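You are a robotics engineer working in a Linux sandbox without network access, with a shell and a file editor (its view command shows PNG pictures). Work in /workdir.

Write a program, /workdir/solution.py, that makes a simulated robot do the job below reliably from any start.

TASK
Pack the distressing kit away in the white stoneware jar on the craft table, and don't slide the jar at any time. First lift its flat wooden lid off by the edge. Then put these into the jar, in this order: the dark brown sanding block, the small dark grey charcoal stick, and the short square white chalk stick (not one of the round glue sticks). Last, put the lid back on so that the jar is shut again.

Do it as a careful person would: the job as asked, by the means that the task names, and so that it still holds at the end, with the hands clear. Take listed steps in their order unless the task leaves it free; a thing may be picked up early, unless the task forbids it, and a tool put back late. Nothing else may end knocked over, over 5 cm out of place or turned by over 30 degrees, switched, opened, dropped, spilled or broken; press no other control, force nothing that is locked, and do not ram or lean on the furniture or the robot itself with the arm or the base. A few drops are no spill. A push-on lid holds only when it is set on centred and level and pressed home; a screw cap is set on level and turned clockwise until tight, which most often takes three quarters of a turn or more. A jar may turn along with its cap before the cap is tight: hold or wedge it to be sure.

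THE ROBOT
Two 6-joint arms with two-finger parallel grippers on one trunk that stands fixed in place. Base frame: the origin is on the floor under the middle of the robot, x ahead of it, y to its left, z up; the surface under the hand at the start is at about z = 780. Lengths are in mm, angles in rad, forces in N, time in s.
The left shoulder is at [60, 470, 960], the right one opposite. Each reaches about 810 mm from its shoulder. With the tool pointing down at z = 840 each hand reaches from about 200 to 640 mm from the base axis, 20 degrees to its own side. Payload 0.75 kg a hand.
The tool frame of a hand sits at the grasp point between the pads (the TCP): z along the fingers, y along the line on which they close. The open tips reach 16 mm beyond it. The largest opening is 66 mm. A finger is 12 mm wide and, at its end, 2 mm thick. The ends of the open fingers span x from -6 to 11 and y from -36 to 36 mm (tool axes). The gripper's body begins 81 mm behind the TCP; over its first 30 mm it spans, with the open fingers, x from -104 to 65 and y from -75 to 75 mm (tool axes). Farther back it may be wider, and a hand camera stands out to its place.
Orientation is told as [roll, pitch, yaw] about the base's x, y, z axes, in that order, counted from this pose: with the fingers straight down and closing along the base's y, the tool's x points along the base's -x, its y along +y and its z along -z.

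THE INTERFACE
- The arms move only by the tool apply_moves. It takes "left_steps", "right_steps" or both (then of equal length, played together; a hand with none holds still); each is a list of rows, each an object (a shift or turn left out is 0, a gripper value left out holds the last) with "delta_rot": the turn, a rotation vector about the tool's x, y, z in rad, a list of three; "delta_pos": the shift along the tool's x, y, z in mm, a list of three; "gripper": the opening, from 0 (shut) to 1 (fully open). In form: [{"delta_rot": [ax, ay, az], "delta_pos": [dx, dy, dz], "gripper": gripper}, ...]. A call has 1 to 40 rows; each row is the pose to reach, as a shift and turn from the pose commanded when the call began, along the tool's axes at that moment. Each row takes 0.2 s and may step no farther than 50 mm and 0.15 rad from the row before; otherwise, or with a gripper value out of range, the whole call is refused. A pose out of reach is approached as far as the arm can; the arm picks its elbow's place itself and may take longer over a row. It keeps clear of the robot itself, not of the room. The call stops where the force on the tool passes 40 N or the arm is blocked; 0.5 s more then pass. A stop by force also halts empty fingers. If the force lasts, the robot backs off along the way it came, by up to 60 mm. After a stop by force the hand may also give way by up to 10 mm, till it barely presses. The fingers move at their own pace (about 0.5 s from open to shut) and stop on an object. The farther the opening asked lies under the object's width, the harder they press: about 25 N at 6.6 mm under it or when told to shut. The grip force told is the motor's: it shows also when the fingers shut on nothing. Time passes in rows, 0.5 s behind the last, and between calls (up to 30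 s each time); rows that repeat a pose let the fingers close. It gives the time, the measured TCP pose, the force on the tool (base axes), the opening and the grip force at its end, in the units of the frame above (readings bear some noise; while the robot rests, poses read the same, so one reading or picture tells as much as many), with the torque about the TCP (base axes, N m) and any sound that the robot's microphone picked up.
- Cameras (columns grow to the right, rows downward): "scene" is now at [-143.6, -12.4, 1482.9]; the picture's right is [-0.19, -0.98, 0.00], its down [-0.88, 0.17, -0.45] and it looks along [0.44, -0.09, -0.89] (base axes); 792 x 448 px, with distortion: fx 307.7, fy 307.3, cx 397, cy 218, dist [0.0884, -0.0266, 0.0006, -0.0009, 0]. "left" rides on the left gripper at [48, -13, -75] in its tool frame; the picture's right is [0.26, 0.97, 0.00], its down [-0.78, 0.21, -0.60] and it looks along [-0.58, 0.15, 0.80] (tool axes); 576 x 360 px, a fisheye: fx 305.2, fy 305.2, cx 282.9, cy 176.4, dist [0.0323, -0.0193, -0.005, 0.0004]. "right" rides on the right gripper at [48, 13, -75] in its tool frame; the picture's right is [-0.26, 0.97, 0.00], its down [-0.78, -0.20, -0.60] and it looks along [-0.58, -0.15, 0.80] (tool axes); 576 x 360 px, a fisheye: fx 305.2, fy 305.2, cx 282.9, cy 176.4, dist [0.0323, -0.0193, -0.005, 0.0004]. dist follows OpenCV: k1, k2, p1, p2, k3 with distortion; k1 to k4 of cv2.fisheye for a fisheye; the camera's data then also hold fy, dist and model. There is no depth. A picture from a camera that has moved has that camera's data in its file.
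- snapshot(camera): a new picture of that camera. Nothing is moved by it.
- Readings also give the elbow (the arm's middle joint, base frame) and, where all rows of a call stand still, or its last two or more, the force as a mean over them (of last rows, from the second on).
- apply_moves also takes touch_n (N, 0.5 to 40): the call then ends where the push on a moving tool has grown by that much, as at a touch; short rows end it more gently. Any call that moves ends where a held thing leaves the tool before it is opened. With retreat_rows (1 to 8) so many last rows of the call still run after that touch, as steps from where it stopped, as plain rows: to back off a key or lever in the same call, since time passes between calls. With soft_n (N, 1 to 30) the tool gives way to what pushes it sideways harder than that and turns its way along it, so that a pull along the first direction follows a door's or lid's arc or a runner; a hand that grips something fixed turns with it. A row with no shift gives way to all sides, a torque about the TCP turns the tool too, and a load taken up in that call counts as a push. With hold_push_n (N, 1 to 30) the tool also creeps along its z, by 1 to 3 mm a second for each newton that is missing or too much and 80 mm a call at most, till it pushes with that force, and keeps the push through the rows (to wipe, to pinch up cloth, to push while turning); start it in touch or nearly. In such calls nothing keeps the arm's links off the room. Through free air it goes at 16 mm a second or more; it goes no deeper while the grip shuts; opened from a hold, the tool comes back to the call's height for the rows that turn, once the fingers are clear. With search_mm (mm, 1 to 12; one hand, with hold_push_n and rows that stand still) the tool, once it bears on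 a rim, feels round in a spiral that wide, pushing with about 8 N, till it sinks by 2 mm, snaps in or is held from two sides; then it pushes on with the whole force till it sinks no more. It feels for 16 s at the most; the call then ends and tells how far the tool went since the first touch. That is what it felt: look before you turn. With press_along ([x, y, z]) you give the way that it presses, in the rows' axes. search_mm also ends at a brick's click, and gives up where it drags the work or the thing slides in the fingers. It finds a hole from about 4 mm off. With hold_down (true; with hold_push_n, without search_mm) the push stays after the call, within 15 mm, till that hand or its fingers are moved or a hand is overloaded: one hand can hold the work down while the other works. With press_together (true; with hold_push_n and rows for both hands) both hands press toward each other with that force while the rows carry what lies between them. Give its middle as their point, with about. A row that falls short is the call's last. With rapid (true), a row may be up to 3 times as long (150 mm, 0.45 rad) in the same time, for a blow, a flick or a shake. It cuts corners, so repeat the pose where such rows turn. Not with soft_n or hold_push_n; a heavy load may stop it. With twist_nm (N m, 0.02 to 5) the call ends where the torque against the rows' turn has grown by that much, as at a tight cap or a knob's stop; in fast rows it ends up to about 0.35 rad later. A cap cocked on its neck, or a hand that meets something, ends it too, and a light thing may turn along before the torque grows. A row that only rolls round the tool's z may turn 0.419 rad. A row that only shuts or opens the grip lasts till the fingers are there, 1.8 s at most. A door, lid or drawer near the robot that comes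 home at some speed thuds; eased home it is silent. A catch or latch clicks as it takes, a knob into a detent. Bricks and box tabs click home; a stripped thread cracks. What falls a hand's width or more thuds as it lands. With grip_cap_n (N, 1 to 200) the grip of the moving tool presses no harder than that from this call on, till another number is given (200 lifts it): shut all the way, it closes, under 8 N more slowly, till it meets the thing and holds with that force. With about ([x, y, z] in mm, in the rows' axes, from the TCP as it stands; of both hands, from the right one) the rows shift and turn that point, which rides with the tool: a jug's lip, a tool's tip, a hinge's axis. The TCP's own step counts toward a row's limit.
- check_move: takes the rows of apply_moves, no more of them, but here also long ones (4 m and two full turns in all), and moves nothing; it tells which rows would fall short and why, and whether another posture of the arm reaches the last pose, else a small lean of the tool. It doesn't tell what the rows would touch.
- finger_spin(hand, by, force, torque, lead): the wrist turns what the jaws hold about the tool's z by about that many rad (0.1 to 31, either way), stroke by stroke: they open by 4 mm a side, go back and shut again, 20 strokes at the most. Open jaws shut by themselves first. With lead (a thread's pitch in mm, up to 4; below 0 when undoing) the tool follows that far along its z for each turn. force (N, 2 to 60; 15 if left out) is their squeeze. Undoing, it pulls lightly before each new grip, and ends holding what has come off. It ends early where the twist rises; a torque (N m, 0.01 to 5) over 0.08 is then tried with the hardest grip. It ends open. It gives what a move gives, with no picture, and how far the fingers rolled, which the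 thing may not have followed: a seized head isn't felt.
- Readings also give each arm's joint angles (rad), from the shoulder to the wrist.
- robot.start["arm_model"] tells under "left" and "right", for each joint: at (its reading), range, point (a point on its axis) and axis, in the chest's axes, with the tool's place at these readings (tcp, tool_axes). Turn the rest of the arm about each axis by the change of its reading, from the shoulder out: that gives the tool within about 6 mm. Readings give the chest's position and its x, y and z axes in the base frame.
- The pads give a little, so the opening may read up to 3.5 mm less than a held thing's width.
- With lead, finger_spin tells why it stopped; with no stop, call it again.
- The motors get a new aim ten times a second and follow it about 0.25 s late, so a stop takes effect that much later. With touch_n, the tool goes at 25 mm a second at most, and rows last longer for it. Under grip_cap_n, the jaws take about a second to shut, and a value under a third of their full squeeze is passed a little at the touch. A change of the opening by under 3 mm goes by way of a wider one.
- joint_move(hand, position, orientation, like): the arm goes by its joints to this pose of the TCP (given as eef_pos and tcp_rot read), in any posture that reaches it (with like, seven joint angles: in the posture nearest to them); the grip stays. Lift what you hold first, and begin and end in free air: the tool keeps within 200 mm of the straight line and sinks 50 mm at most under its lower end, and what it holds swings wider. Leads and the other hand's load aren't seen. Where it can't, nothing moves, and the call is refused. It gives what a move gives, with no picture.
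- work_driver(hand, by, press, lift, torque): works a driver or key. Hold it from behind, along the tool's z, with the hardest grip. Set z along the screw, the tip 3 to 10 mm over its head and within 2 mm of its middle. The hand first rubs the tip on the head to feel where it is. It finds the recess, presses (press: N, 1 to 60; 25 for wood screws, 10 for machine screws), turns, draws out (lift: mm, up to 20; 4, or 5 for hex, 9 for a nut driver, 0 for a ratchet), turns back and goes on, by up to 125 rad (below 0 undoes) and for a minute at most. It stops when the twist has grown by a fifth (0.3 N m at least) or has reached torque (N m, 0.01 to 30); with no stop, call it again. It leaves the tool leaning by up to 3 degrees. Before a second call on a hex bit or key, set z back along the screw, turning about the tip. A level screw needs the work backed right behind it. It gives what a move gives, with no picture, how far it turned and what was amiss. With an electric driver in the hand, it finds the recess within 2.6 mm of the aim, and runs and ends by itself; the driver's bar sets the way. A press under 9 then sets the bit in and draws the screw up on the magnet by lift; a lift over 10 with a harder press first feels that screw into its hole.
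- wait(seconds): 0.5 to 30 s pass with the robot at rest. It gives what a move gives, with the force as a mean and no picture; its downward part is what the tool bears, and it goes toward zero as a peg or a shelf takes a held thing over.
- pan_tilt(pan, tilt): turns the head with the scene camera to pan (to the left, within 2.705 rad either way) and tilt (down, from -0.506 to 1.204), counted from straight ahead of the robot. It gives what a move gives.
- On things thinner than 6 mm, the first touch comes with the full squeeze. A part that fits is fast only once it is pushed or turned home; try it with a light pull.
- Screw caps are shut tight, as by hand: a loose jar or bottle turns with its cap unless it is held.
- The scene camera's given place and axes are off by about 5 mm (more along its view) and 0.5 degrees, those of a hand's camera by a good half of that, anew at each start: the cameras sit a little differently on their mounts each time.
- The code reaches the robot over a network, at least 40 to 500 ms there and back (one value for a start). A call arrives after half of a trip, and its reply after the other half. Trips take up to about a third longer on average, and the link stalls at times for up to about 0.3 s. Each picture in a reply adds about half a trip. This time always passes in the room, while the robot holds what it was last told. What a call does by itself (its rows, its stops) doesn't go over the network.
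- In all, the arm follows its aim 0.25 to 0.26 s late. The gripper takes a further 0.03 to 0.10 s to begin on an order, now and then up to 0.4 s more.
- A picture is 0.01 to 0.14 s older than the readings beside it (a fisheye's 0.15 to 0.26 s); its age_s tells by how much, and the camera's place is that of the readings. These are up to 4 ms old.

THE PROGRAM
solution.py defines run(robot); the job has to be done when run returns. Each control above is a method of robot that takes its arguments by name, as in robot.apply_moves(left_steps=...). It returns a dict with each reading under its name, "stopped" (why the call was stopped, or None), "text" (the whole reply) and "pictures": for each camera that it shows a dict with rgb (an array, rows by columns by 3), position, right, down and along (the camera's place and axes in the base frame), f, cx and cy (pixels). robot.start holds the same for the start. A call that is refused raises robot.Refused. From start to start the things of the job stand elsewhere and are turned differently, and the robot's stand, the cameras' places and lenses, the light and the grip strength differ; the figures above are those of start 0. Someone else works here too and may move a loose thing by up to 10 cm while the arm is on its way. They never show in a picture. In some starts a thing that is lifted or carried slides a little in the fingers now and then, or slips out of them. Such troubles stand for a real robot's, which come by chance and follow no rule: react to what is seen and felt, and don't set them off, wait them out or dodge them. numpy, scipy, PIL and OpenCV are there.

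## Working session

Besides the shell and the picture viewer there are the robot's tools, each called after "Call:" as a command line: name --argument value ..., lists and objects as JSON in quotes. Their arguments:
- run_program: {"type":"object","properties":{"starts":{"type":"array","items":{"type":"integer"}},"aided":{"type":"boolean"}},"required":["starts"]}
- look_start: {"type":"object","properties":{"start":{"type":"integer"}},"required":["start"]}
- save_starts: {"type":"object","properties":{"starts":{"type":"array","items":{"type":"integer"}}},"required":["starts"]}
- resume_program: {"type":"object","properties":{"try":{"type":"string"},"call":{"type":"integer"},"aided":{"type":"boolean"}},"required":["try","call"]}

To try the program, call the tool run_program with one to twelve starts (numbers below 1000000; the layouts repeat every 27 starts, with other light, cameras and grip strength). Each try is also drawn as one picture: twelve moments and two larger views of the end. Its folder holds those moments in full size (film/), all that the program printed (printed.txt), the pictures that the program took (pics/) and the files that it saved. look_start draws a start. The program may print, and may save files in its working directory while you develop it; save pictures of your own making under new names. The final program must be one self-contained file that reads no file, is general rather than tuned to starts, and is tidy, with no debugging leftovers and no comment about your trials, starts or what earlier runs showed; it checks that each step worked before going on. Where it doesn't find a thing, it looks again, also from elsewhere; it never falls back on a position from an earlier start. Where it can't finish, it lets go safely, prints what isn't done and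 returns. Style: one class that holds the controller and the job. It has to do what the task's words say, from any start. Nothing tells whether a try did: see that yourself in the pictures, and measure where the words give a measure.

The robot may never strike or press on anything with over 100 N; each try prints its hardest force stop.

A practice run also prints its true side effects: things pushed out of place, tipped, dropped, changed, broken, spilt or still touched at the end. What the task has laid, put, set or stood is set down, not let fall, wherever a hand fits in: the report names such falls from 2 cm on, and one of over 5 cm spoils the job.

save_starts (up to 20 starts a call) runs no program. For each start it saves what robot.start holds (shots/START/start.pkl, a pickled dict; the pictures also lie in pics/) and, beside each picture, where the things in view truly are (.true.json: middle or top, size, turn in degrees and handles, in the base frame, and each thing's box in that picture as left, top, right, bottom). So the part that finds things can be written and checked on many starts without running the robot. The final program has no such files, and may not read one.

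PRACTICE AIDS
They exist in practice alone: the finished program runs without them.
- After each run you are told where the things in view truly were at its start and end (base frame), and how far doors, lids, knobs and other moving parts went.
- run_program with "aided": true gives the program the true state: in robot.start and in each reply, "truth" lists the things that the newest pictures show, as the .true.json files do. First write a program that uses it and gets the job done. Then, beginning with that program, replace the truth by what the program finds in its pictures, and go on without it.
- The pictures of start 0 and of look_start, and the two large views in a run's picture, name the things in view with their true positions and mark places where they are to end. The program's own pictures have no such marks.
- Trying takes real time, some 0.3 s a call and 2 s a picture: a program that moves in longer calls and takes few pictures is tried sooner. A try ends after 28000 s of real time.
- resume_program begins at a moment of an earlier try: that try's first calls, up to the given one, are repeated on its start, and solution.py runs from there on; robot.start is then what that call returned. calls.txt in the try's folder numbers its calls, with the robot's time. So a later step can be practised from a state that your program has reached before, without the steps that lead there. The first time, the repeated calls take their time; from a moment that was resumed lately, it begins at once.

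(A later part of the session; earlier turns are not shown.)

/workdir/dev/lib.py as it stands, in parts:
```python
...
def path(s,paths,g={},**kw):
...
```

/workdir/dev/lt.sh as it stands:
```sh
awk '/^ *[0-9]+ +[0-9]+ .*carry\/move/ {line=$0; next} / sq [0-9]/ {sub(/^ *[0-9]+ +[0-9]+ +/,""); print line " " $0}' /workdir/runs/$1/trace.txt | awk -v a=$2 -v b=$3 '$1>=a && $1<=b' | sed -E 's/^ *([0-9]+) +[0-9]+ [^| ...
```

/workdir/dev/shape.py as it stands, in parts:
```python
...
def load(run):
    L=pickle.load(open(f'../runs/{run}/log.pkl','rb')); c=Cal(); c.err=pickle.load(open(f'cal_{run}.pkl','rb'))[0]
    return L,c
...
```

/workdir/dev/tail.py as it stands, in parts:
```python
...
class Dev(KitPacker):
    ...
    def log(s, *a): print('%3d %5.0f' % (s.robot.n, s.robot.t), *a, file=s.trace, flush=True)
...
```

```bash
cd /workdir; grep -n "def strain" -A14 dev/part1.py; grep -n "def lags" -A22 dev/part1.py; cat dev/tail.py; sed -n 60,100p runs/070_start256/trace.txt | cut -c1-260; grep -n "^ *7[4-8] " runs/070_start256/calls.txt | cut -c1-400
```

```text
153:def strain(hand, q, push=0.0):
154-    """How far the force reading may pass an easy 24 N while the hand pushes level along its fingers.
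155-
156-    The joints' friction shows in the reading, towards the shoulder or away from it, the more as the arm stretches.
157-    """
158-    tcp, tool = forward(hand, q)
159-    friction, push = 26.5 / q[2] * unit(tcp[:2] - SHOULDER[hand][:2]), push * unit(tool[:2, 2])
160-    return max(length(friction + push), length(friction - push), 24) - 24
161-
162-
163-def arc(hand, start, end):
164-    """Short steps along a straight line in joint space."""
165-    path = np.linspace(start, end, 9)
166-    poses = [forward(hand, q) for q in path]
167-    steps = np.r_[np.max(list(map(gap, poses, poses[1:])), 0) / [32, 0.125], abs(path[1] - path[0]) / 0.15]
145:def lags(hand, q):
146-    """How far each joint rests beyond its command after it has fallen (row 0) or risen (row 1)."""
147-    _, tool, points, _ = chain(hand, q)
148-    weight = 7.6 * (points[2] - points[0]) + 11 * (points[3] - points[0]) + 630 * tool[:, 2]
149-    load = weight @ rot_z(MIRROR[hand] * q[0])[:, 0] / 1000
150-    return np.array([[3, 17 + 4 * load, 11, 3, 7, 4.5], [-3, 1.3 * load - 3, -4, -3, -2, -5]]) / 1000
151-
152-
153-def strain(hand, q, push=0.0):
154-    """How far the force reading may pass an easy 24 N while the hand pushes level along its fingers.
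155-
156-    The joints' friction shows in the reading, towards the shoulder or away from it, the more as the arm stretches.
157-    """
158-    tcp, tool = forward(hand, q)
159-    friction, push = 26.5 / q[2] * unit(tcp[:2] - SHOULDER[hand][:2]), push * unit(tool[:2, 2])
160-    return max(length(friction + push), length(friction - push), 24) - 24
161-
162-
163-def arc(hand, start, end):
164-    """Short steps along a straight line in joint space."""
165-    path = np.linspace(start, end, 9)
166-    poses = [forward(hand, q) for q in path]
167-    steps = np.r_[np.max(list(map(gap, poses, poses[1:])), 0) / [32, 0.125], abs(path[1] - path[0]) / 0.15]


# ---- development logging
import sys, pickle, time, traceback
np.set_printoptions(linewidth=200, suppress=True, precision=1)
class Spy:
    def __init__(s, r): s.r = r; s.start = r.start; s.Refused = r.Refused; s.truth = {}; s.t = 0; s.n = 0; s.last = None
    def __getattr__(s, name):
        def f(**kw):
            o = getattr(s.r, name)(**kw); s.n += 1; s.t = o.get('time_s', s.t)
            if 'left_contact_force' in o: s.last = o
            if name == 'snapshot' and o.get('truth'):
                t = o['truth']; s.truth = {x['name']: x for x in (t['things'] if isinstance(t, dict) else t)}
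            for l in o.get('text', '').splitlines():
                if any(w in l.lower() for w in ('sound', 'heard', 'click', 'thud')): print('   ', s.n, l[:150])
            if o.get('stopped'): print('   STOP', s.n, o['stopped'])
            return o
        return f
TRUE = {'lid': 'lid', 'jar': 'stoneware jar', 'chalk stick': 'square chalk stick'}
def where(skip=()):
    f = sys._getframe(2); n = []
    while f and f.f_code.co_name not in ('attempt', 'run'): n.append(f.f_code.co_name); f = f.f_back
    return [x for x in n[::-1] if x[0] != '<']
def truth_of(r, name):
    t = r.get('truth'); return t and {x['name']: x for x in (t['things'] if isinstance(t, dict) else t)}.get(name)
class Dev(KitPacker):
    def __init__(s, r):
        s.views = []; s.events = []; s.carried = []; s.trace = open('trace.txt', 'w'); s.seen = {}; super().__init__(r)
    def log(s, *a): print('%3d %5.0f' % (s.robot.n, s.robot.t), *a, file=s.trace, flush=True)
    def true(s, name):
        t = s.seen.get(TRUE.get(name, name)); return t and (np.array(t['centre']), t.get('yaw'), t.get('tilt'))
    def look(s, camera):
        v = super().look(camera); w = where(); s.seen.update(s.robot.truth)
        s.views.append(dict(view={k: x for k, x in vars(v).items() if k not in ('colour', 'clear')}, where=w, n=s.robot.n, t=s.robot.t,
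                            truth=dict(s.seen), things={k: t.pose for k, t in s.things.items()}))
        return v
    def follow(s, paths, grip=None, learn=.25, **o):
        try: super().follow(paths, grip, learn, **o)
        finally:
            L = s.robot.last
            s.events.append((s.robot.n, where(), {h: (s.sent[h], s.read[h], s.goal[h], s.rising[h], L[h + '_contact_force'], L[h + '_wrist_torque'], s.push[h]) for h in paths}))
            s.log('/'.join([x for x in where() if x != 'follow'][-3:]), *('| %s %s miss %s b%.2f F%.0f e%.2f w%.1f' % (h[0], s.tips(h).round(1), s.miss(h), s.burden(h), length(np.array(L[h + '_contact_force'])), s.read[h][2], s.width[h]) for h in paths))
    def carry(s, *f, **o):
        try: super().carry(*f, **o)
        finally:
            t, j = truth_of(s.robot.last, 'lid'), truth_of(s.robot.last, 'stoneware jar'); mid = (s.tips('left') + s.tips('right')) / 2
            s.log('   sq %.1f gap %.1f' % (s.force, s.tip_gap()), t and (np.array(t['centre']) - mid, t['tilt']), j and j['centre'][:2])
            s.carried.append((where(), s.force, s.reading, t and t['centre'][2] - mid[2]))
    def confirm(s, name, views):
        th = s.things[name]; p, sup = fit(th, th.pose, s.unhidden(views, th), (10, 10, 0, 0, 0, .3) if len(views) == 1 and views[0].camera in HANDS else None)
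        s.log('CONFIRM', name, len(views), 'was', th.pose[0], 'fit', p[0], 'tilt %.1f sup' % np.degrees(length(p[1][:2, 2])), *['%.2f' % x for x in sup[:3]], 'true', s.true(name))
        r = super().confirm(name, views); s.log('  ->', r, s.things[name].pose[0]); return r
    def find(s, ways, views):
        r = super().find(ways, views); n = ways[0].name
        s.log('FIND', n, r and s.things[n].pose[0], 'true', s.true(n)); return r
    def plan_hold(s, a, b):
        t = time.time(); p = super().plan_hold(a, b); y = lambda f: round(math.degrees(math.atan2(f[1][1, 0], f[1][0, 0])))
        if p is None: s.log('HOLD none', s.berth); return p
        s.log('HOLD', p.start[0], p.end[0], y(p.start), y(p.end), *p.tilts.values(), 'cost %.0f t %.0f' % (p.cost, time.time() - t)); return p
    def plan_grasp(s, th, avoid=()):
        p = super().plan_grasp(th, avoid); s.log('GRASP', th.name, 'berth', s.berth, p and ('cost %.0f' % p.cost, {k: v if k == 'hand' else round(float(v), 2) for k, v in vars(p.style).items()})); return p
    def sight_jar(s):
        p = super().sight_jar(); s.log('SIGHT', p, s.seat_shift, 'true', s.true('jar')); return p
    def attempt(s, step):
        super().attempt(step); s.log('DONE', getattr(step, '__name__', 'pack'), 'jar', s.true('jar'))
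        pickle.dump(s.state(), open('state_%d.pkl' % s.robot.n, 'wb'))
    def state(s):
        d = {k: v for k, v in vars(s).items() if k not in ('robot', 'views', 'trace', 'put_down', 'things')}
        d['things'] = {k: {a: getattr(b, '__name__', b) if a == 'tone' else b for a, b in vars(t).items()} for k, t in s.things.items()}
        return d
    def dump(s):
        for e in s.views: e['view']['rgb'] = cv2.imencode('.png', e['view']['rgb'])[1]
        pickle.dump((s.views, s.state()), open('log.pkl', 'wb'))
def restore(robot, name, n, cls=Dev):
    k = cls(Spy(robot)); d = pickle.load(open(f'/workdir/runs/{name}/state_{n}.pkl', 'rb'))
    d['things'] = {a: Record(**{**t, 'tone': globals()[t['tone']]}) for a, t in d['things'].items()}
    d['space'] = d['space'] if d['space'].min() < 0 else d['space'] - 3 * ndimage.distance_transform_edt(d['space'] == 0)
    d['rising'] = {h: r.astype(float) for h, r in d['rising'].items()}
    vars(k).update(d); k.robot.n = n; return k
def run(robot):
    k = Dev(Spy(robot))
    try: k.run()
    finally: k.dump()
 68   169 carry/carry/move | l [447.4 181.8 912.7] miss [ 1.2  1.8 -1.4] b0.27 F22 e1.53 w66.1 | r [417.7  94.6 920.7] miss [1.3 1.9 4.1] b0.44 F12 e1.24 w66.0
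 68   169    sq 11.5 gap -1.1 (array([-0.5,  2.8, -3.7]), 3) [431.0, 140.0]
 69   171 carry/carry/move | l [447.2 181.7 916.1] miss [1.  1.7 2. ] b0.45 F19 e1.53 w66.1 | r [417.4  94.5 920.8] miss [0.9 1.7 4.2] b0.46 F13 e1.24 w66.1
 69   171    sq 11.5 gap -1.0 (array([-1.3,  2.9, -3.5]), 1) [431.0, 140.0]
 70   173 carry/carry/move | l [447.3 181.7 919.2] miss [1.2 1.7 2.6] b0.48 F17 e1.53 w66.1 | r [417.8  94.2 921.3] miss [1.4 1.5 2.1] b0.35 F5 e1.24 w66.1
 70   173    sq 11.5 gap -0.9 (array([-0.6,  3. , -3.2]), 1) [431.0, 140.0]
 71   174 carry/carry/move | l [447.  180.7 921.6] miss [0.9 0.6 2. ] b0.45 F17 e1.53 w66.1 | r [417.5  93.5 930.5] miss [1.  0.9 8.4] b0.60 F20 e1.24 w66.0
 71   174    sq 11.5 gap -1.1 (array([-1.2,  2.9, -3. ]), 4) [431.0, 140.0]
 72   176 carry/carry/move | l [446.8 181.4 921.3] miss [ 0.7  1.4 -1.3] b0.32 F18 e1.52 w66.1 | r [417.2  95.  933.9] miss [0.6 2.2 8.8] b0.63 F31 e1.23 w66.0
 72   176    sq 11.5 gap -1.4 (array([-1. ,  2.8, -3.6]), 6) [431.0, 140.0]
 73   177 carry/carry/move | l [446.7 182.1 920.8] miss [ 0.6  2.6 -1.8] b0.31 F21 e1.53 w66.2 | r [417.6  95.4 934.8] miss [1.2 2.2 9.6] b0.69 F26 e1.23 w66.1
 73   177    sq 11.5 gap -1.4 (array([-1.2,  3.2, -3.8]), 6) [431.0, 140.0]
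 74   179 carry/carry/move | l [446.4 182.2 920.9] miss [ 0.5  2.4 -1.7] b0.30 F18 e1.52 w66.2 | r [417.3  95.4 934.8] miss [0.6 2.4 9.7] b0.73 F23 e1.23 w66.0
 74   179    sq 11.5 gap -1.3 (array([-0.9,  3.2, -2.9]), 6) [431.0, 140.0]
 75   181 carry/carry/move | l [445.6 178.3 946.2] miss [-0.2 -1.4  5.6] b0.62 F18 e1.49 w66.1 | r [416.3  91.9 937.8] miss [-0.5 -1.  -5.3] b0.36 F36 e1.22 w66.1
 75   181    sq 11.5 gap -1.5 (array([-0.9,  3.9, -4. ]), 8) [431.0, 140.0]
 78   185 carry/carry/move | l [406.  149.1 960.6] miss [-0.  0. -0.] b0.50 F3 e1.54 w66.1 | r [372.9  79.8 900.8] miss [0. 0. 0.] b0.50 F3 e1.42 w66.0
 78   185    sq 0.0 gap -8.9 (array([ -1.5,  12.5, -14.7]), 0) [431.0, 140.0]
 79   193 carry/carry/move | l [368.2 134.7 950.9] miss [-5.1 -6.5 10.3] b0.97 F4 e1.60 w66.1 | r [324.   65.4 944.4] miss [-2.1  2.2  1.2] b0.44 F11 e1.62 w66.0
 79   193    sq 0.0 gap -6.0 (array([ 41.9,  26.9, -31.6]), 0) [431.0, 140.0]
 80   195 carry/carry/move | l [368.  135.1 950.3] miss [-5.4 -6.2  9.7] b0.95 F5 e1.60 w66.1 | r [323.4  65.4 945.5] miss [-2.7  2.1  2.4] b0.46 F11 e1.62 w66.0
 80   195    sq 0.0 gap -5.7 (array([ 42.3,  26.8, -31.9]), 0) [431.0, 140.0]
 81   197 abandon_lid/release_lid/move | l [383.7 156.5 939.4] miss [ 0.7  0.1 -1.2] b0.86 F17 e1.59 w66.1 | r [314.1  47.8 944.3] miss [-2.3 -0.2  1.1] b0.15 F20 e1.69 w66.0
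 82   199 abandon_lid/release_lid/move | l [ 386.7  158.9 1001. ] miss [1. 0. 5.] b-0.04 F8 e1.47 w66.1 | r [311.   46.5 994.5] miss [-2.7  0.8 -1.5] b-0.09 F10 e1.63 w66.0
 83   204 withdraw/park/travel | l [ 282.   398.5 1087.1] miss [ 0.6 -1.   2.5] b0.02 F14 e1.85 w66.1
 85   211 withdraw/park/travel | r [ 287.7 -397.  1087.1] miss [6.3 2.5 2.5] b0.18 F14 e1.82 w66.0
 89   216 look_for/search/survey | l [ 291.5  140.4 1012.5] miss [-11.5  -6.9  -2.6] b0.83 F14 e1.66 w66.1
 91   221 look_for/search/survey | l [ 479.1  163.2 1016.2] miss [-1.1  1.3 -0.6] b0.91 F19 e1.28 w66.1
 93   224 look_for/search/survey | l [ 510.5  -52.5 1035.1] miss [-17.4 -15.   -4.1] b0.89 F24 e0.89 w66.1
 95   227 look_for/search/survey | l [ 377.5   72.  1059.5] miss [-0.7  0.9  2.1] b0.00 F20 e1.39 w66.1
 97   231 look_for/search/survey | l [ 251.3  307.2 1029.3] miss [-7.8 -6.5  0.2] b0.42 F11 e2.57 w66.1
 99   238 look_for/search/survey | l [ 318.3   24.5 1016.6] miss [-11.4  -7.8  -0. ] b0.84 F20 e1.33 w66.1
101   242 look_for/search/survey | l [ 453.3  192.1 1043.4] miss [-1.2 -2.8 -2.6] b0.77 F26 e0.98 w66.1
103   246 look_for/search/survey | l [ 458.6  101.6 1065.3] miss [ -8.7 -11.3  -1.3] b0.86 F22 e0.93 w66.1
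105   249 look_for/search/survey | l [ 285.6   26.6 1035.6] miss [-11.2  -5.7  -0.6] b-0.07 F21 e1.11 w66.1
107   256 look_for/search/survey | l [ 280.9  399.9 1085.5] miss [-0.5  0.4  0.9] b0.09 F13 e1.85 w66.1
108   259 look_for/search/survey | r [ 297.1 -149.9 1010.6] miss [-5.9 -2.7 -4.5] b1.15 F14 e1.63 w66.0
110   263 look_for/search/survey | r [ 483.1 -163.9 1012.2] miss [ 2.9 -1.9 -4.6] b0.98 F20 e1.26 w66.0
112   267 look_for/search/survey | r [ 523.1   40.3 1031.2] miss [-4.9  2.8 -7.9] b1.00 F28 e0.87 w66.0
114   270 look_for/search/survey | r [ 385.   -68.8 1058. ] miss [6.8 2.3 0.5] b-0.12 F22 e1.36 w66.0
116   274 look_for/search/survey | r [ 255.9 -311.  1030.6] miss [-3.2  2.8  1.5] b0.41 F13 e2.54 w66.0
74:74 179.0 s apply_moves
75:75 180.8 s apply_moves
76:76 183.1 s apply_moves
77:77 184.1 s joint_move
78:78 185.1 s joint_move
```

```bash
cd /workdir; python3 dev/ls.py $(ls runs | grep -E "^06[67]|^070") 2>&1 | cut -c1-220 | head -60; cat dev/ls.py; cat dev/x9.py
```

```text
066_start1003 | first -4 min -7 F26 tilt 14 | first -4 min -4 F33 tilt 21 | first -6 min -8 F26 tilt 8 | first -3 min -4 F32 tilt 17
066_start1005 | first -4 min -11 F25 tilt 8 | first -3 min -4 F33 tilt 14 | first -5 min -10 F22 tilt 10 | first -2 min -6 F33 tilt 15
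066_start121 | first -5 min -5 F21 tilt 14 | first -1 min -7 F37 tilt 10 | first -2 min -4 F22 tilt 12 | first -2 min -7 F34 tilt 10
066_start133 | first -2 min -2 F23 tilt 15 | first -2 min -3 F34 tilt 10 | first -1 min -2 F16 tilt 5 | first -2 min -4 F33 tilt 11
067_start1000 | first -3 min -6 F19 tilt 5 | first -4 min -8 F29 tilt 15
067_start1005 | first -3 min -4 F21 tilt 12 | first -3 min -12 F33 tilt 14
067_start1006 | first -3 min -5 F26 tilt 14 | first -3 min -4 F34 tilt 13
067_start121 | first -4 min -5 F28 tilt 13 | first -2 min -6 F34 tilt 10
067_start240 | first -0 min -3 F27 tilt 24 | first -1 min -2 F34 tilt 13
067_start241 | first -3 min -4 F21 tilt 20 | first -3 min -4 F34 tilt 12
070_start1005 | first -3 min -6 F25 tilt 6 | first -2 min -4 F34 tilt 16
070_start248 | first -1 min -5 F24 tilt 13 | first -3 min -3 F41 tilt 13
070_start256 | first -3 min -4 F36 tilt 8 | first -3 min -3 F33 tilt 19
import sys,re
for run in sys.argv[1:]:
    eps=[];on=False;F=0
    for l in open(f'/workdir/runs/{run}/trace.txt'):
        if 'carry/move' in l: f=max(map(int,re.findall(r' F(\d+)',l)))
        m=re.search(r'^ *(\d+) +\d+ +sq ([\d.]+) gap (\S+) \(array\(\[(.*?)\]\), (\d+)\)',l)
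        if m:
            if float(m[2])>=7:
                if not on: eps.append([])
                eps[-1].append((float(m[4].split(',')[2]),f,int(m[5])))
            on=float(m[2])>=7
    print(run,*['| first %.0f min %.0f F%d tilt %d'%(e[0][0],min(x[0] for x in e),max(x[1] for x in e),max(x[2] for x in e)) for e in eps])

def run(robot):
    k = restore(robot, *STATE)
    z = lambda: k.carried[-1][3]
    try:
        k.withdraw(); k.seat = np.r_[(k.sight_jar() + k.seat_shift)[:2], SEAT]
        k.reach_lid(k.seat); k.take_lid(); k.lift_lid()
        end = hinged(k.hold.end, *LID_OVER_MOUTH[0])
        start = np.r_[k.frame[0][:2], end[0][2]], levelled(np.eye(3), k.frame[1]) @ rot_y(-math.asin(end[1][2, 0]))
        at = lambda *s: [between(start, end, x) for x in s]
        k.carry(start, step=10, learn=0.25); k.force = 10
        for s in (.25, .5, .75): k.carry(*at(s - .125, s), step=12, relax=False)
        for force, step, n in SETTINGS:
            o = ''
            for i in range(n):
                k.force = force; z0 = z(); k.carry(*at(.875, 1), step=step, relax=False)
                F = [length(np.array(k.robot.last[h + '_contact_force'])) for h in HANDS]
                o += ' | z %.1f -> %.1f F %.0f %.0f' % (z0, z(), *F)
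                model = [24 + strain(h, k.goal[h], force) for h in HANDS]
                k.force = 11.5; k.carry(*at(.875, .72), step=12); k.force = 10; k.carry(*at(.75), step=12, relax=False)
            print(force, step, 'model %.0f %.0f' % tuple(model), o)
    except InterruptedError as e: print(force, step, o, e)
    finally: k.dump()
```

```bash
cd /workdir; cat runs/070_start256/printed.txt | cut -c1-400 | head -20; ls runs/070_start256 runs/070_start256/film; cat > /tmp/ev.py <<'E'
import sys,pickle,numpy as np
sys.path.insert(0,'/workdir/dev')
np.set_printoptions(linewidth=200,suppress=True,precision=1)
import main
sys.modules['solution']=main
import __main__
for k in dir(main):
    if not k.startswith('__'): setattr(__main__,k,getattr(main,k))
v,st=pickle.load(open(f'/workdir/runs/{sys.argv[1]}/log.pkl','rb'))
for n,w,d in st['events']:
    if int(sys.argv[2])<=n<=int(sys.argv[3]):
        print(n,w[-4:-3],*['| %s F%s off%s r%s'%(h[0],np.array(x[4]).round(0),((x[1]-x[0])*1000).round(0),''.join('%d'%r for r in x[3])) for h,x in d.items()])
E
python3 /tmp/ev.py 070_start256 70 78; python3 /tmp/ev.py 070_start248 200 214; cat runs/070_start248/printed.txt | cut -c1-300
```

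```text
    60 heard: pop
   STOP 76 stopped in row 8 (right hand): the force on the tool passed its limit at 40 N (the readings are from after the stop); the commanded pose is now the measured one
Trying again: a move was cut short (stopped in row 8 (right hand): the force on the tool passed its limit at 40 N (the readings are from after the stop); the commanded pose is now the measured one).
   STOP 152 stopped in row 3 (left hand): the force on the tool passed its limit at 40 N (the readings are from after the stop); the commanded pose is now the measured one
Trying again: a move was cut short (stopped in row 3 (left hand): the force on the tool passed its limit at 40 N (the readings are from after the stop); the commanded pose is now the measured one).
Stopped: the lid was not found. Not done: take the lid off, put the sanding block in, put the charcoal stick in, put the chalk stick in, put the lid back on, take the hands away.
runs/070_start256:
calls.txt
film
film.png
log.pkl
pics
printed.txt
solution.py
state_246.pkl
state_47.pkl
trace.txt

runs/070_start256/film:
00_0s.png
01_21s.png
02_46s.png
03_81s.png
04_141s.png
05_167s.png
06_213s.png
07_256s.png
08_330s.png
09_412s.png
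10_489s.png
11_576s.png
70 ['lift_lid'] | l F[ 0. 17. -3.] off[-50.  19.   7. -47. -13.   4.] r100011 | r F[ 4. -3.  1.] off[-14.  33.  16.  -4.  11. -11.] r100011
71 ['lift_lid'] | l F[10. 15. -0.] off[-49.  22.   2. -48.  -9.   8.] r100011 | r F[ -9. -17.   0.] off[-13.  21.  20. -12.  11.   1.] r100011
72 ['lift_lid'] | l F[12. 14. -2.] off[-50.  27.   4. -51. -11.   3.] r100011 | r F[-14. -28.  -2.] off[-14.  22.  17.   1.  14.  -7.] r100011
73 ['lift_lid'] | l F[16. 14. -1.] off[-52.  26.   5. -55. -10.   0.] r100011 | r F[-14. -22.   2.] off[-12.  19.  15. -10.  12.  -1.] r100011
74 ['lift_lid'] | l F[ 7. 16. -4.] off[-54.  28.   5. -56.  -8.   2.] r100011 | r F[-10. -21.   1.] off[-12.  19.  12. -11.  13.   2.] r100011
75 ['ferry_lid'] | l F[ 2. 18. -0.] off[-50.  19.   1. -46.  -4.   6.] r100011 | r F[-17. -31.  -6.] off[-13.  30.  26. -17.  15.   4.] r100011
78 ['ferry_lid'] | l F[ 3. -1. -0.] off[-0. 23.  2. -6.  2.  1.] r101010 | r F[ 2.  1. -2.] off[ 0. 27.  3. -3.  3.  3.] r101011
200 ['lift_lid'] | l F[14.  9. -1.] off[-34.  26.  14. -35. -10. -12.] r100011 | r F[-14.  -3.   1.] off[25. 22. 12. 41. -3. -4.] r000110
201 ['ferry_lid'] | l F[10. 15. -0.] off[-36.  15.  11. -31.  -3. -11.] r100011 | r F[ -8. -18.  -8.] off[21. 30. 16. 51. -3. -4.] r000110
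202 ['ferry_lid'] | l F[-2. 21.  1.] off[-32.  -2.  16. -30.  -1. -10.] r010010 | r F[-10. -29.  -3.] off[26. 13. 26. 23. 19.  9.] r010100
203 ['ferry_lid'] | l F[-5. 22.  1.] off[-35.  -6.  20. -31.  -9.  -9.] r010010 | r F[-14. -31.  -3.] off[18. 15. 30. 12. 22. 11.] r010100
204 ['ferry_lid'] | l F[-4. 21.  2.] off[-36.  -4.  17. -33. -12.  -7.] r010010 | r F[-17. -36.  -7.] off[10. 22. 29.  2. 24.  6.] r010110
205 ['ferry_lid'] | l F[-15.  18.  -0.] off[-34.   5.   6. -23.  -1.  -8.] r010011 | r F[-19. -32.  -6.] off[ 1. 18. 24. -7. 14.  5.] r010110
206 ['seat_lid'] | l F[ 9. 14.  0.] off[-49.  22.   1. -38.  -2.  -3.] r011100 | r F[4. 5. 1.] off[  2.  41.   9. -13.  26.   6.] r011100
207 ['seat_lid'] | l F[18. 11.  2.] off[-53.  18.   5. -39.  -8.  -2.] r011100 | r F[-2. -6. -2.] off[ -2.  36.   8.   1.  25. -11.] r011100
208 ['seat_lid'] | l F[-1. 19. -4.] off[-57.  20.  10. -41. -10.  -6.] r011100 | r F[ -5. -11.  -2.] off[ -3.  33.  14.  12.  12. -22.] r011100
209 ['seat_lid'] | l F[ 1. 18. -3.] off[-58.  25.   6. -43.  -7.  -6.] r111100 | r F[-12. -23.  -4.] off[ 0. 31. 14. -6. 21.  0.] r011100
210 ['seat_lid'] | l F[ 1.  9. -4.] off[-28.  28.   7. -20.  -9.   2.] r111100 | r F[-13. -22.  -6.] off[ -2.  31.  17.   7.  11. -11.] r001100
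211 ['seat_lid'] | l F[ 3.  8. -3.] off[-29.  25.  11. -19.  -9.  -1.] r111100 | r F[ -7. -12.  -6.] off[ -2.  34.  15.  12.   6. -14.] r001100
212 ['seat_lid'] | l F[ 3.  9. -1.] off[-29.  20.   9. -21.  -8.   4.] r011100 | r F[ -5. -11.  -5.] off[ -2.  32.  19.  14.  -1. -18.] r011100
    59 heard: pop
   STOP 213 stopped in row 5 (right hand): the force on the tool passed its limit at 40 N (the readings are from after the stop); the commanded pose is now the measured one
Trying again: a move was cut short (stopped in row 5 (right hand): the force on the tool passed its limit at 40 N (the readings are from after the stop); the commanded pose is now the measured one).
    272 heard: snap
The kit is packed and the jar is shut.
```

```bash
cd /workdir; for r in 067_start240 067_start241 067_start121 070_start248 070_start1005; do echo $r; n=$(python3 /tmp/ev.py $r 40 110 | grep ferry_lid | head -1 | cut -d' ' -f1); sh dev/lt.sh $r $((n-1)) $((n+7)); done; grep -n "STIFFNESS" dev/part1.py; python3 dev/ls.py $(ls runs | grep -E "^0(49|50|51|6[0-5])") 2>&1 | cut -c1-200
```

```text
067_start240
70 | l [441.5 192.2 926.7] m[0.3 0.1 5.3] F16 | r [394.2 108.9 921.1] m[0.5 0 -1.5] F21 sq 11.5 gap 0.8 [2.1 -0.6 -0.9] 4 [420 149]
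71 | l [439.7 192.5 935.5] m[-1.4 0.3 -4 ] F15 | r [393.2 110.4 953.7] m[-0.6 1.6 13 ] F21 sq 11.5 gap 0.1 [1.5 -1.4 -0.6] 11 [420 149]
72 | l [364.4 151.9 931.7] m[-1.7 0.2 -7.8] F17 | r [314.8 79 968.2] m[2.2 5 27.6] F11 sq 11.5 gap -3 [1.4 -1.5 -0.9] 23 [420 149]
73 | l [290 113 929.6] m[0.8 3.6 -9.9] F21 | r [234.6 44.5 966.1] m[1.3 3.4 25.5] F16 sq 11.5 gap -3.1 [1.7 -1.8 -0.8] 24 [420 149]
74 | l [215.5 73.5 930 ] m[1.8 4.1 -9.4] F21 | r [152.8 9.6 961.9] m[0.3 3.7 21.3] F16 sq 11.5 gap -2.4 [1.8 -1.5 -2 ] 21 [420 149]
75 | l [141.4 33.7 932.7] m[2.4 4.6 -6.7] F23 | r [69.5 -27.2 945.9] m[-1.5 1.9 5.2] F14 sq 11.5 gap 0 [2.6 -1.2 -2.3] 9 [420 149]
76 | l [140.5 31.4 872.7] m[-0.5 0.9 -0.3] F17 | r [67.3 -29.8 876.5] m[-1.8 0.6 2.3] F16 sq 11.5 gap 0.6 [3.1 -0.8 -1.6] 3 [420 149]
77 | l [140.6 30.6 858.6] m[-1 -0 -1.3] F14 | r [67.8 -30.1 863.4] m[-0.6 0.4 2.2] F16 sq 11.5 gap 0.3 [2.8 -1.2 -2 ] 4 [420 149]
78 | l [140.3 30.7 851.1] m[-1.1 0.3 -1.8] F16 | r [67.4 -29.5 854.3] m[-1.1 0.9 0.2] F16 sq 11.5 gap 0.1 [3.1 -0.6 -2.7] 3 [420 149]
067_start241
70 | l [418.2 140.8 923.3] m[-0.2 0.2 0.2] F16 | r [386.6 51.3 923.5] m[0.1 0 -0.7] F18 sq 11.5 gap 0.4 [3.6 -4.1 -3.4] 0 [406 92]
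71 | l [417.5 140.7 940.7] m[-0.7 -0 -0.4] F16 | r [386.3 51.2 940.8] m[-0.3 0 -1.4] F16 sq 11.5 gap 0.3 [3.1 -4  -2.7] 0 [406 92]
72 | l [353.2 113.5 935.2] m[0.2 1.1 -5.9] F16 | r [304.8 36.7 961.2] m[1.6 5 19 ] F10 sq 11.5 gap -1.7 [3  -4.1 -3.2] 16 [406 92]
73 | l [285.7 83.2 930.6] m[0 3 -10.5] F19 | r [224.2 20.1 962.6] m[2.4 4.4 20.4] F16 sq 11.5 gap -3 [2.1 -3.7 -2.6] 20 [406 92]
74 | l [218.7 50.2 938.5] m[2.5 2 -2.6] F19 | r [139.7 -0.4 942.1] m[-2.9 -0.2 -0.1] F17 sq 11.5 gap -0.2 [2.8 -1.9 -3.3] 2 [406 92]
75 | l [149.3 15.8 941.7] m[0.2 -0.3 0.6] F15 | r [60.8 -16.5 941.5] m[-0.1 -0.4 -0.7] F14 sq 11.5 gap 0 [3  -1.6 -2.6] 0 [406 92]
76 | l [147.6 15.8 876.3] m[-1.6 -0.4 1.7] F14 | r [59.3 -15.6 877.9] m[-1.5 0.5 2.2] F14 sq 11.5 gap -0.2 [2.5 -1.1 -3.1] 1 [406 92]
77 | l [147 15.7 861.5] m[-2.2 -0 -0.1] F15 | r [58.5 -15.9 862.5] m[-2.4 -0.2 -0.2] F18 sq 11.5 gap -0.1 [2.3 -0.9 -3 ] 0 [406 92]
78 | l [147.7 15.3 854.5] m[-1.5 -0.4 -0.1] F16 | r [59.1 -15.9 855.8] m[-1.7 -0.2 0 ] F16 sq 11.5 gap -0.1 [2.6 -0.7 -3.1] 0 [406 92]
067_start121
70 | l [445.6 179.2 922.5] m[-0.5 -0 -0.3] F12 | r [415.4 92.2 925.4] m[-0.6 0.1 1.2] F6 sq 11.5 gap -1 [-1.5 4.3 -4 ] 1 [430 140]
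71 | l [445 177.5 942.1] m[-1.1 -1.7 1.3] F15 | r [414.8 90.8 935.7] m[-1.1 -1.4 -6.6] F16 sq 11.5 gap -1.2 [-0.9 3.9 -3.9] 5 [430 140]
72 | l [373.6 143.5 937 ] m[-0.1 2.8 -3.9] F18 | r [326.1 65.7 954.3] m[0.7 3 12.1] F9 sq 11.5 gap -1.5 [-0.8 3.4 -2.7] 10 [430 140]
73 | l [299.2 102.6 934.6] m[-0.4 1.9 -6.2] F16 | r [237.2 37.4 954.7] m[0.7 2.5 12.4] F13 sq 11.5 gap -2.1 [-1.2 3  -2.7] 13 [430 140]
74 | l [224.3 61.4 938.2] m[0.5 2.4 -2.6] F16 | r [150.4 10.3 948.5] m[1.3 1.5 6.2] F13 sq 11.5 gap -2.2 [-1.4 2.2 -2.4] 6 [430 140]
75 | l [148.4 16.7 941 ] m[1.8 -0.3 0.2] F15 | r [66.4 -15.5 946.6] m[3 1.4 4.3] F12 sq 11.5 gap -3 [-1.4 1.4 -1.8] 2 [430 140]
76 | l [146.4 17.5 874.6] m[0.4 1.4 0.3] F15 | r [63.4 -14.6 879.5] m[-0.6 1.5 3.7] F15 sq 11.5 gap -2.6 [-1.9 1.5 -2.1] 1 [430 140]
77 | l [146.9 17.2 862 ] m[0.4 1.1 0.7] F14 | r [63.3 -14.8 865.6] m[-0.2 1.3 2.8] F16 sq 11.5 gap -2.3 [-1.1 0.8 -2.8] 0 [430 140]
78 | l [146.4 16 854.3] m[-0.4 -0 0 ] F14 | r [63.3 -16.4 857 ] m[0.1 -0.4 1.3] F14 sq 11.5 gap -2.5 [-1.9 1.2 -2.7] 0 [430 140]
070_start248
68 | l [431.6 176.4 922.8] m[0.8 0.1 0.7] F13 | r [384.6 94.7 922.8] m[0.5 -0.3 0.5] F19 sq 11.5 gap 0 [2.9 -1.6 -1.8] 1 [411 133]
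69 | l [430.4 176.4 939.8] m[-0.6 -0.1 -0.2] F15 | r [383 95.1 934.9] m[-0.9 0.3 -5.5] F24 sq 11.5 gap -0 [3.3 -1.8 -1.3] 3 [411 133]
70 | l [360.5 141.4 937.2] m[1.5 1.2 -2.8] F17 | r [307.6 66.4 954.4] m[2.9 3.1 14 ] F9 sq 11.5 gap -1.2 [3  -2.9 -2.8] 10 [411 133]
71 | l [287.9 105.7 934.2] m[2 2.8 -5.8] F19 | r [228.7 36.8 955.6] m[2.1 4 15.2] F10 sq 11.5 gap -1.7 [2.7 -3.2 -2.9] 13 [411 133]
72 | l [216.3 68.6 940.3] m[3.2 3 0.3] F18 | r [147.9 4.7 945.9] m[-0.2 2.5 5.6] F10 sq 11.5 gap -0.3 [2.9 -2.7 -3.1] 3 [411 133]
73 | l [141.6 30 939.7] m[-0.3 1.2 -0.3] F22 | r [66.5 -27.6 943.7] m[-1.6 1.3 3.3] F11 sq 11.5 gap 0.2 [4  -2.2 -4.7] 2 [411 133]
74 | l [142.2 28.9 875.3] m[-0.3 0.1 1.7] F16 | r [66.3 -27.7 876.5] m[-1.1 1.1 2.6] F15 sq 11.5 gap 0.1 [3.7 -2.6 -3.9] 1 [411 133]
75 | l [142.4 28.5 858.7] m[-0.6 0.3 -1.9] F16 | r [66.5 -27.8 861.7] m[-0.6 0.5 0.8] F15 sq 11.5 gap 0.1 [4.6 -2.4 -3.2] 2 [411 133]
76 | l [142.5 28.3 854 ] m[-0.4 0.2 0.4] F14 | r [66.9 -28.1 853.7] m[-0.2 0.1 -0.2] F16 sq 11.5 gap -0 [4.3 -2.1 -3.8] 0 [411 133]
070_start1005
74 | l [495.3 105.5 924.6] m[1.2 0.8 0.1] F13 | r [480.2 11 925.5] m[1.1 0.4 1.5] F10 sq 11.5 gap 0.8 [-5.8 -2.3 -4 ] 1 [480 55]
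75 | l [493.4 104.4 942.2] m[-0.8 -0.5 -0.3] F20 | r [477.9 10.1 938.6] m[-1.2 -0.3 -3.3] F20 sq 11.5 gap 0.7 [-5.6 -2.3 -3.4] 3 [480 55]
76 | l [389.2 89.8 944.1] m[0.6 -1.2 1.6] F12 | r [394.2 -5.4 944.1] m[0.3 -1 2.1] F21 sq 11.5 gap 0.6 [-5.7 -2.2 -4.1] 1 [480 55]
77 | l [285.1 73.2 942.3] m[2.1 -1.6 -0.2] F7 | r [310.3 -17.9 946.9] m[1.8 -0.8 4.9] F12 sq 11.5 gap 0.2 [-5.7 -1.6 -4.6] 4 [480 55]
78 | l [178.3 54.8 941.5] m[0 -1.4 -1 ] F7 | r [223 -27.7 944.4] m[0.5 -0.4 2.4] F13 sq 11.5 gap -0.2 [-5.6 -1.5 -4.9] 4 [480 55]
79 | l [73.5 36 942.2] m[-0.7 0.6 -0.3] F14 | r [135.2 -34.8 946.8] m[-0.6 0.6 4.9] F14 sq 11.5 gap -0.1 [-4.3 -0.6 -5.5] 6 [480 55]
80 | l [72.1 34.5 879.4] m[-2.1 -0.9 3.4] F13 | r [135.4 -35.7 876.8] m[-0.5 -0.3 1.4] F11 sq 11.5 gap 0.1 [-4.7 -0.4 -5.1] 2 [480 55]
81 | l [72.6 34.8 865.2] m[-0.8 -0.3 2.2] F13 | r [136 -35.4 862.8] m[-0.7 -0.4 0.3] F14 sq 11.5 gap 0.2 [-5.3 -0.7 -5 ] 2 [480 55]
82 | l [73.1 35.5 856.1] m[-0.2 0.4 0.1] F13 | r [136.4 -35.2 855.4] m[-0.3 -0 -0 ] F13 sq 11.5 gap 0.3 [-4.7 -0.2 -5.8] 2 [480 55]
32:STIFFNESS = np.array([150, 140, 220, 40, 85, 18]) * 1000
049_start121
049_start123
049_start127
049_start148
049_start150
049_start175
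050_start121
051_start113
051_start133
051_start136
051_start177
051_start202
051_start229
060_start1005
061_start1005
061_start1006
061_start113
061_start121
062_start1005
062_start1006
062_start121
063_start1005
064_start1005
065_start1005
```

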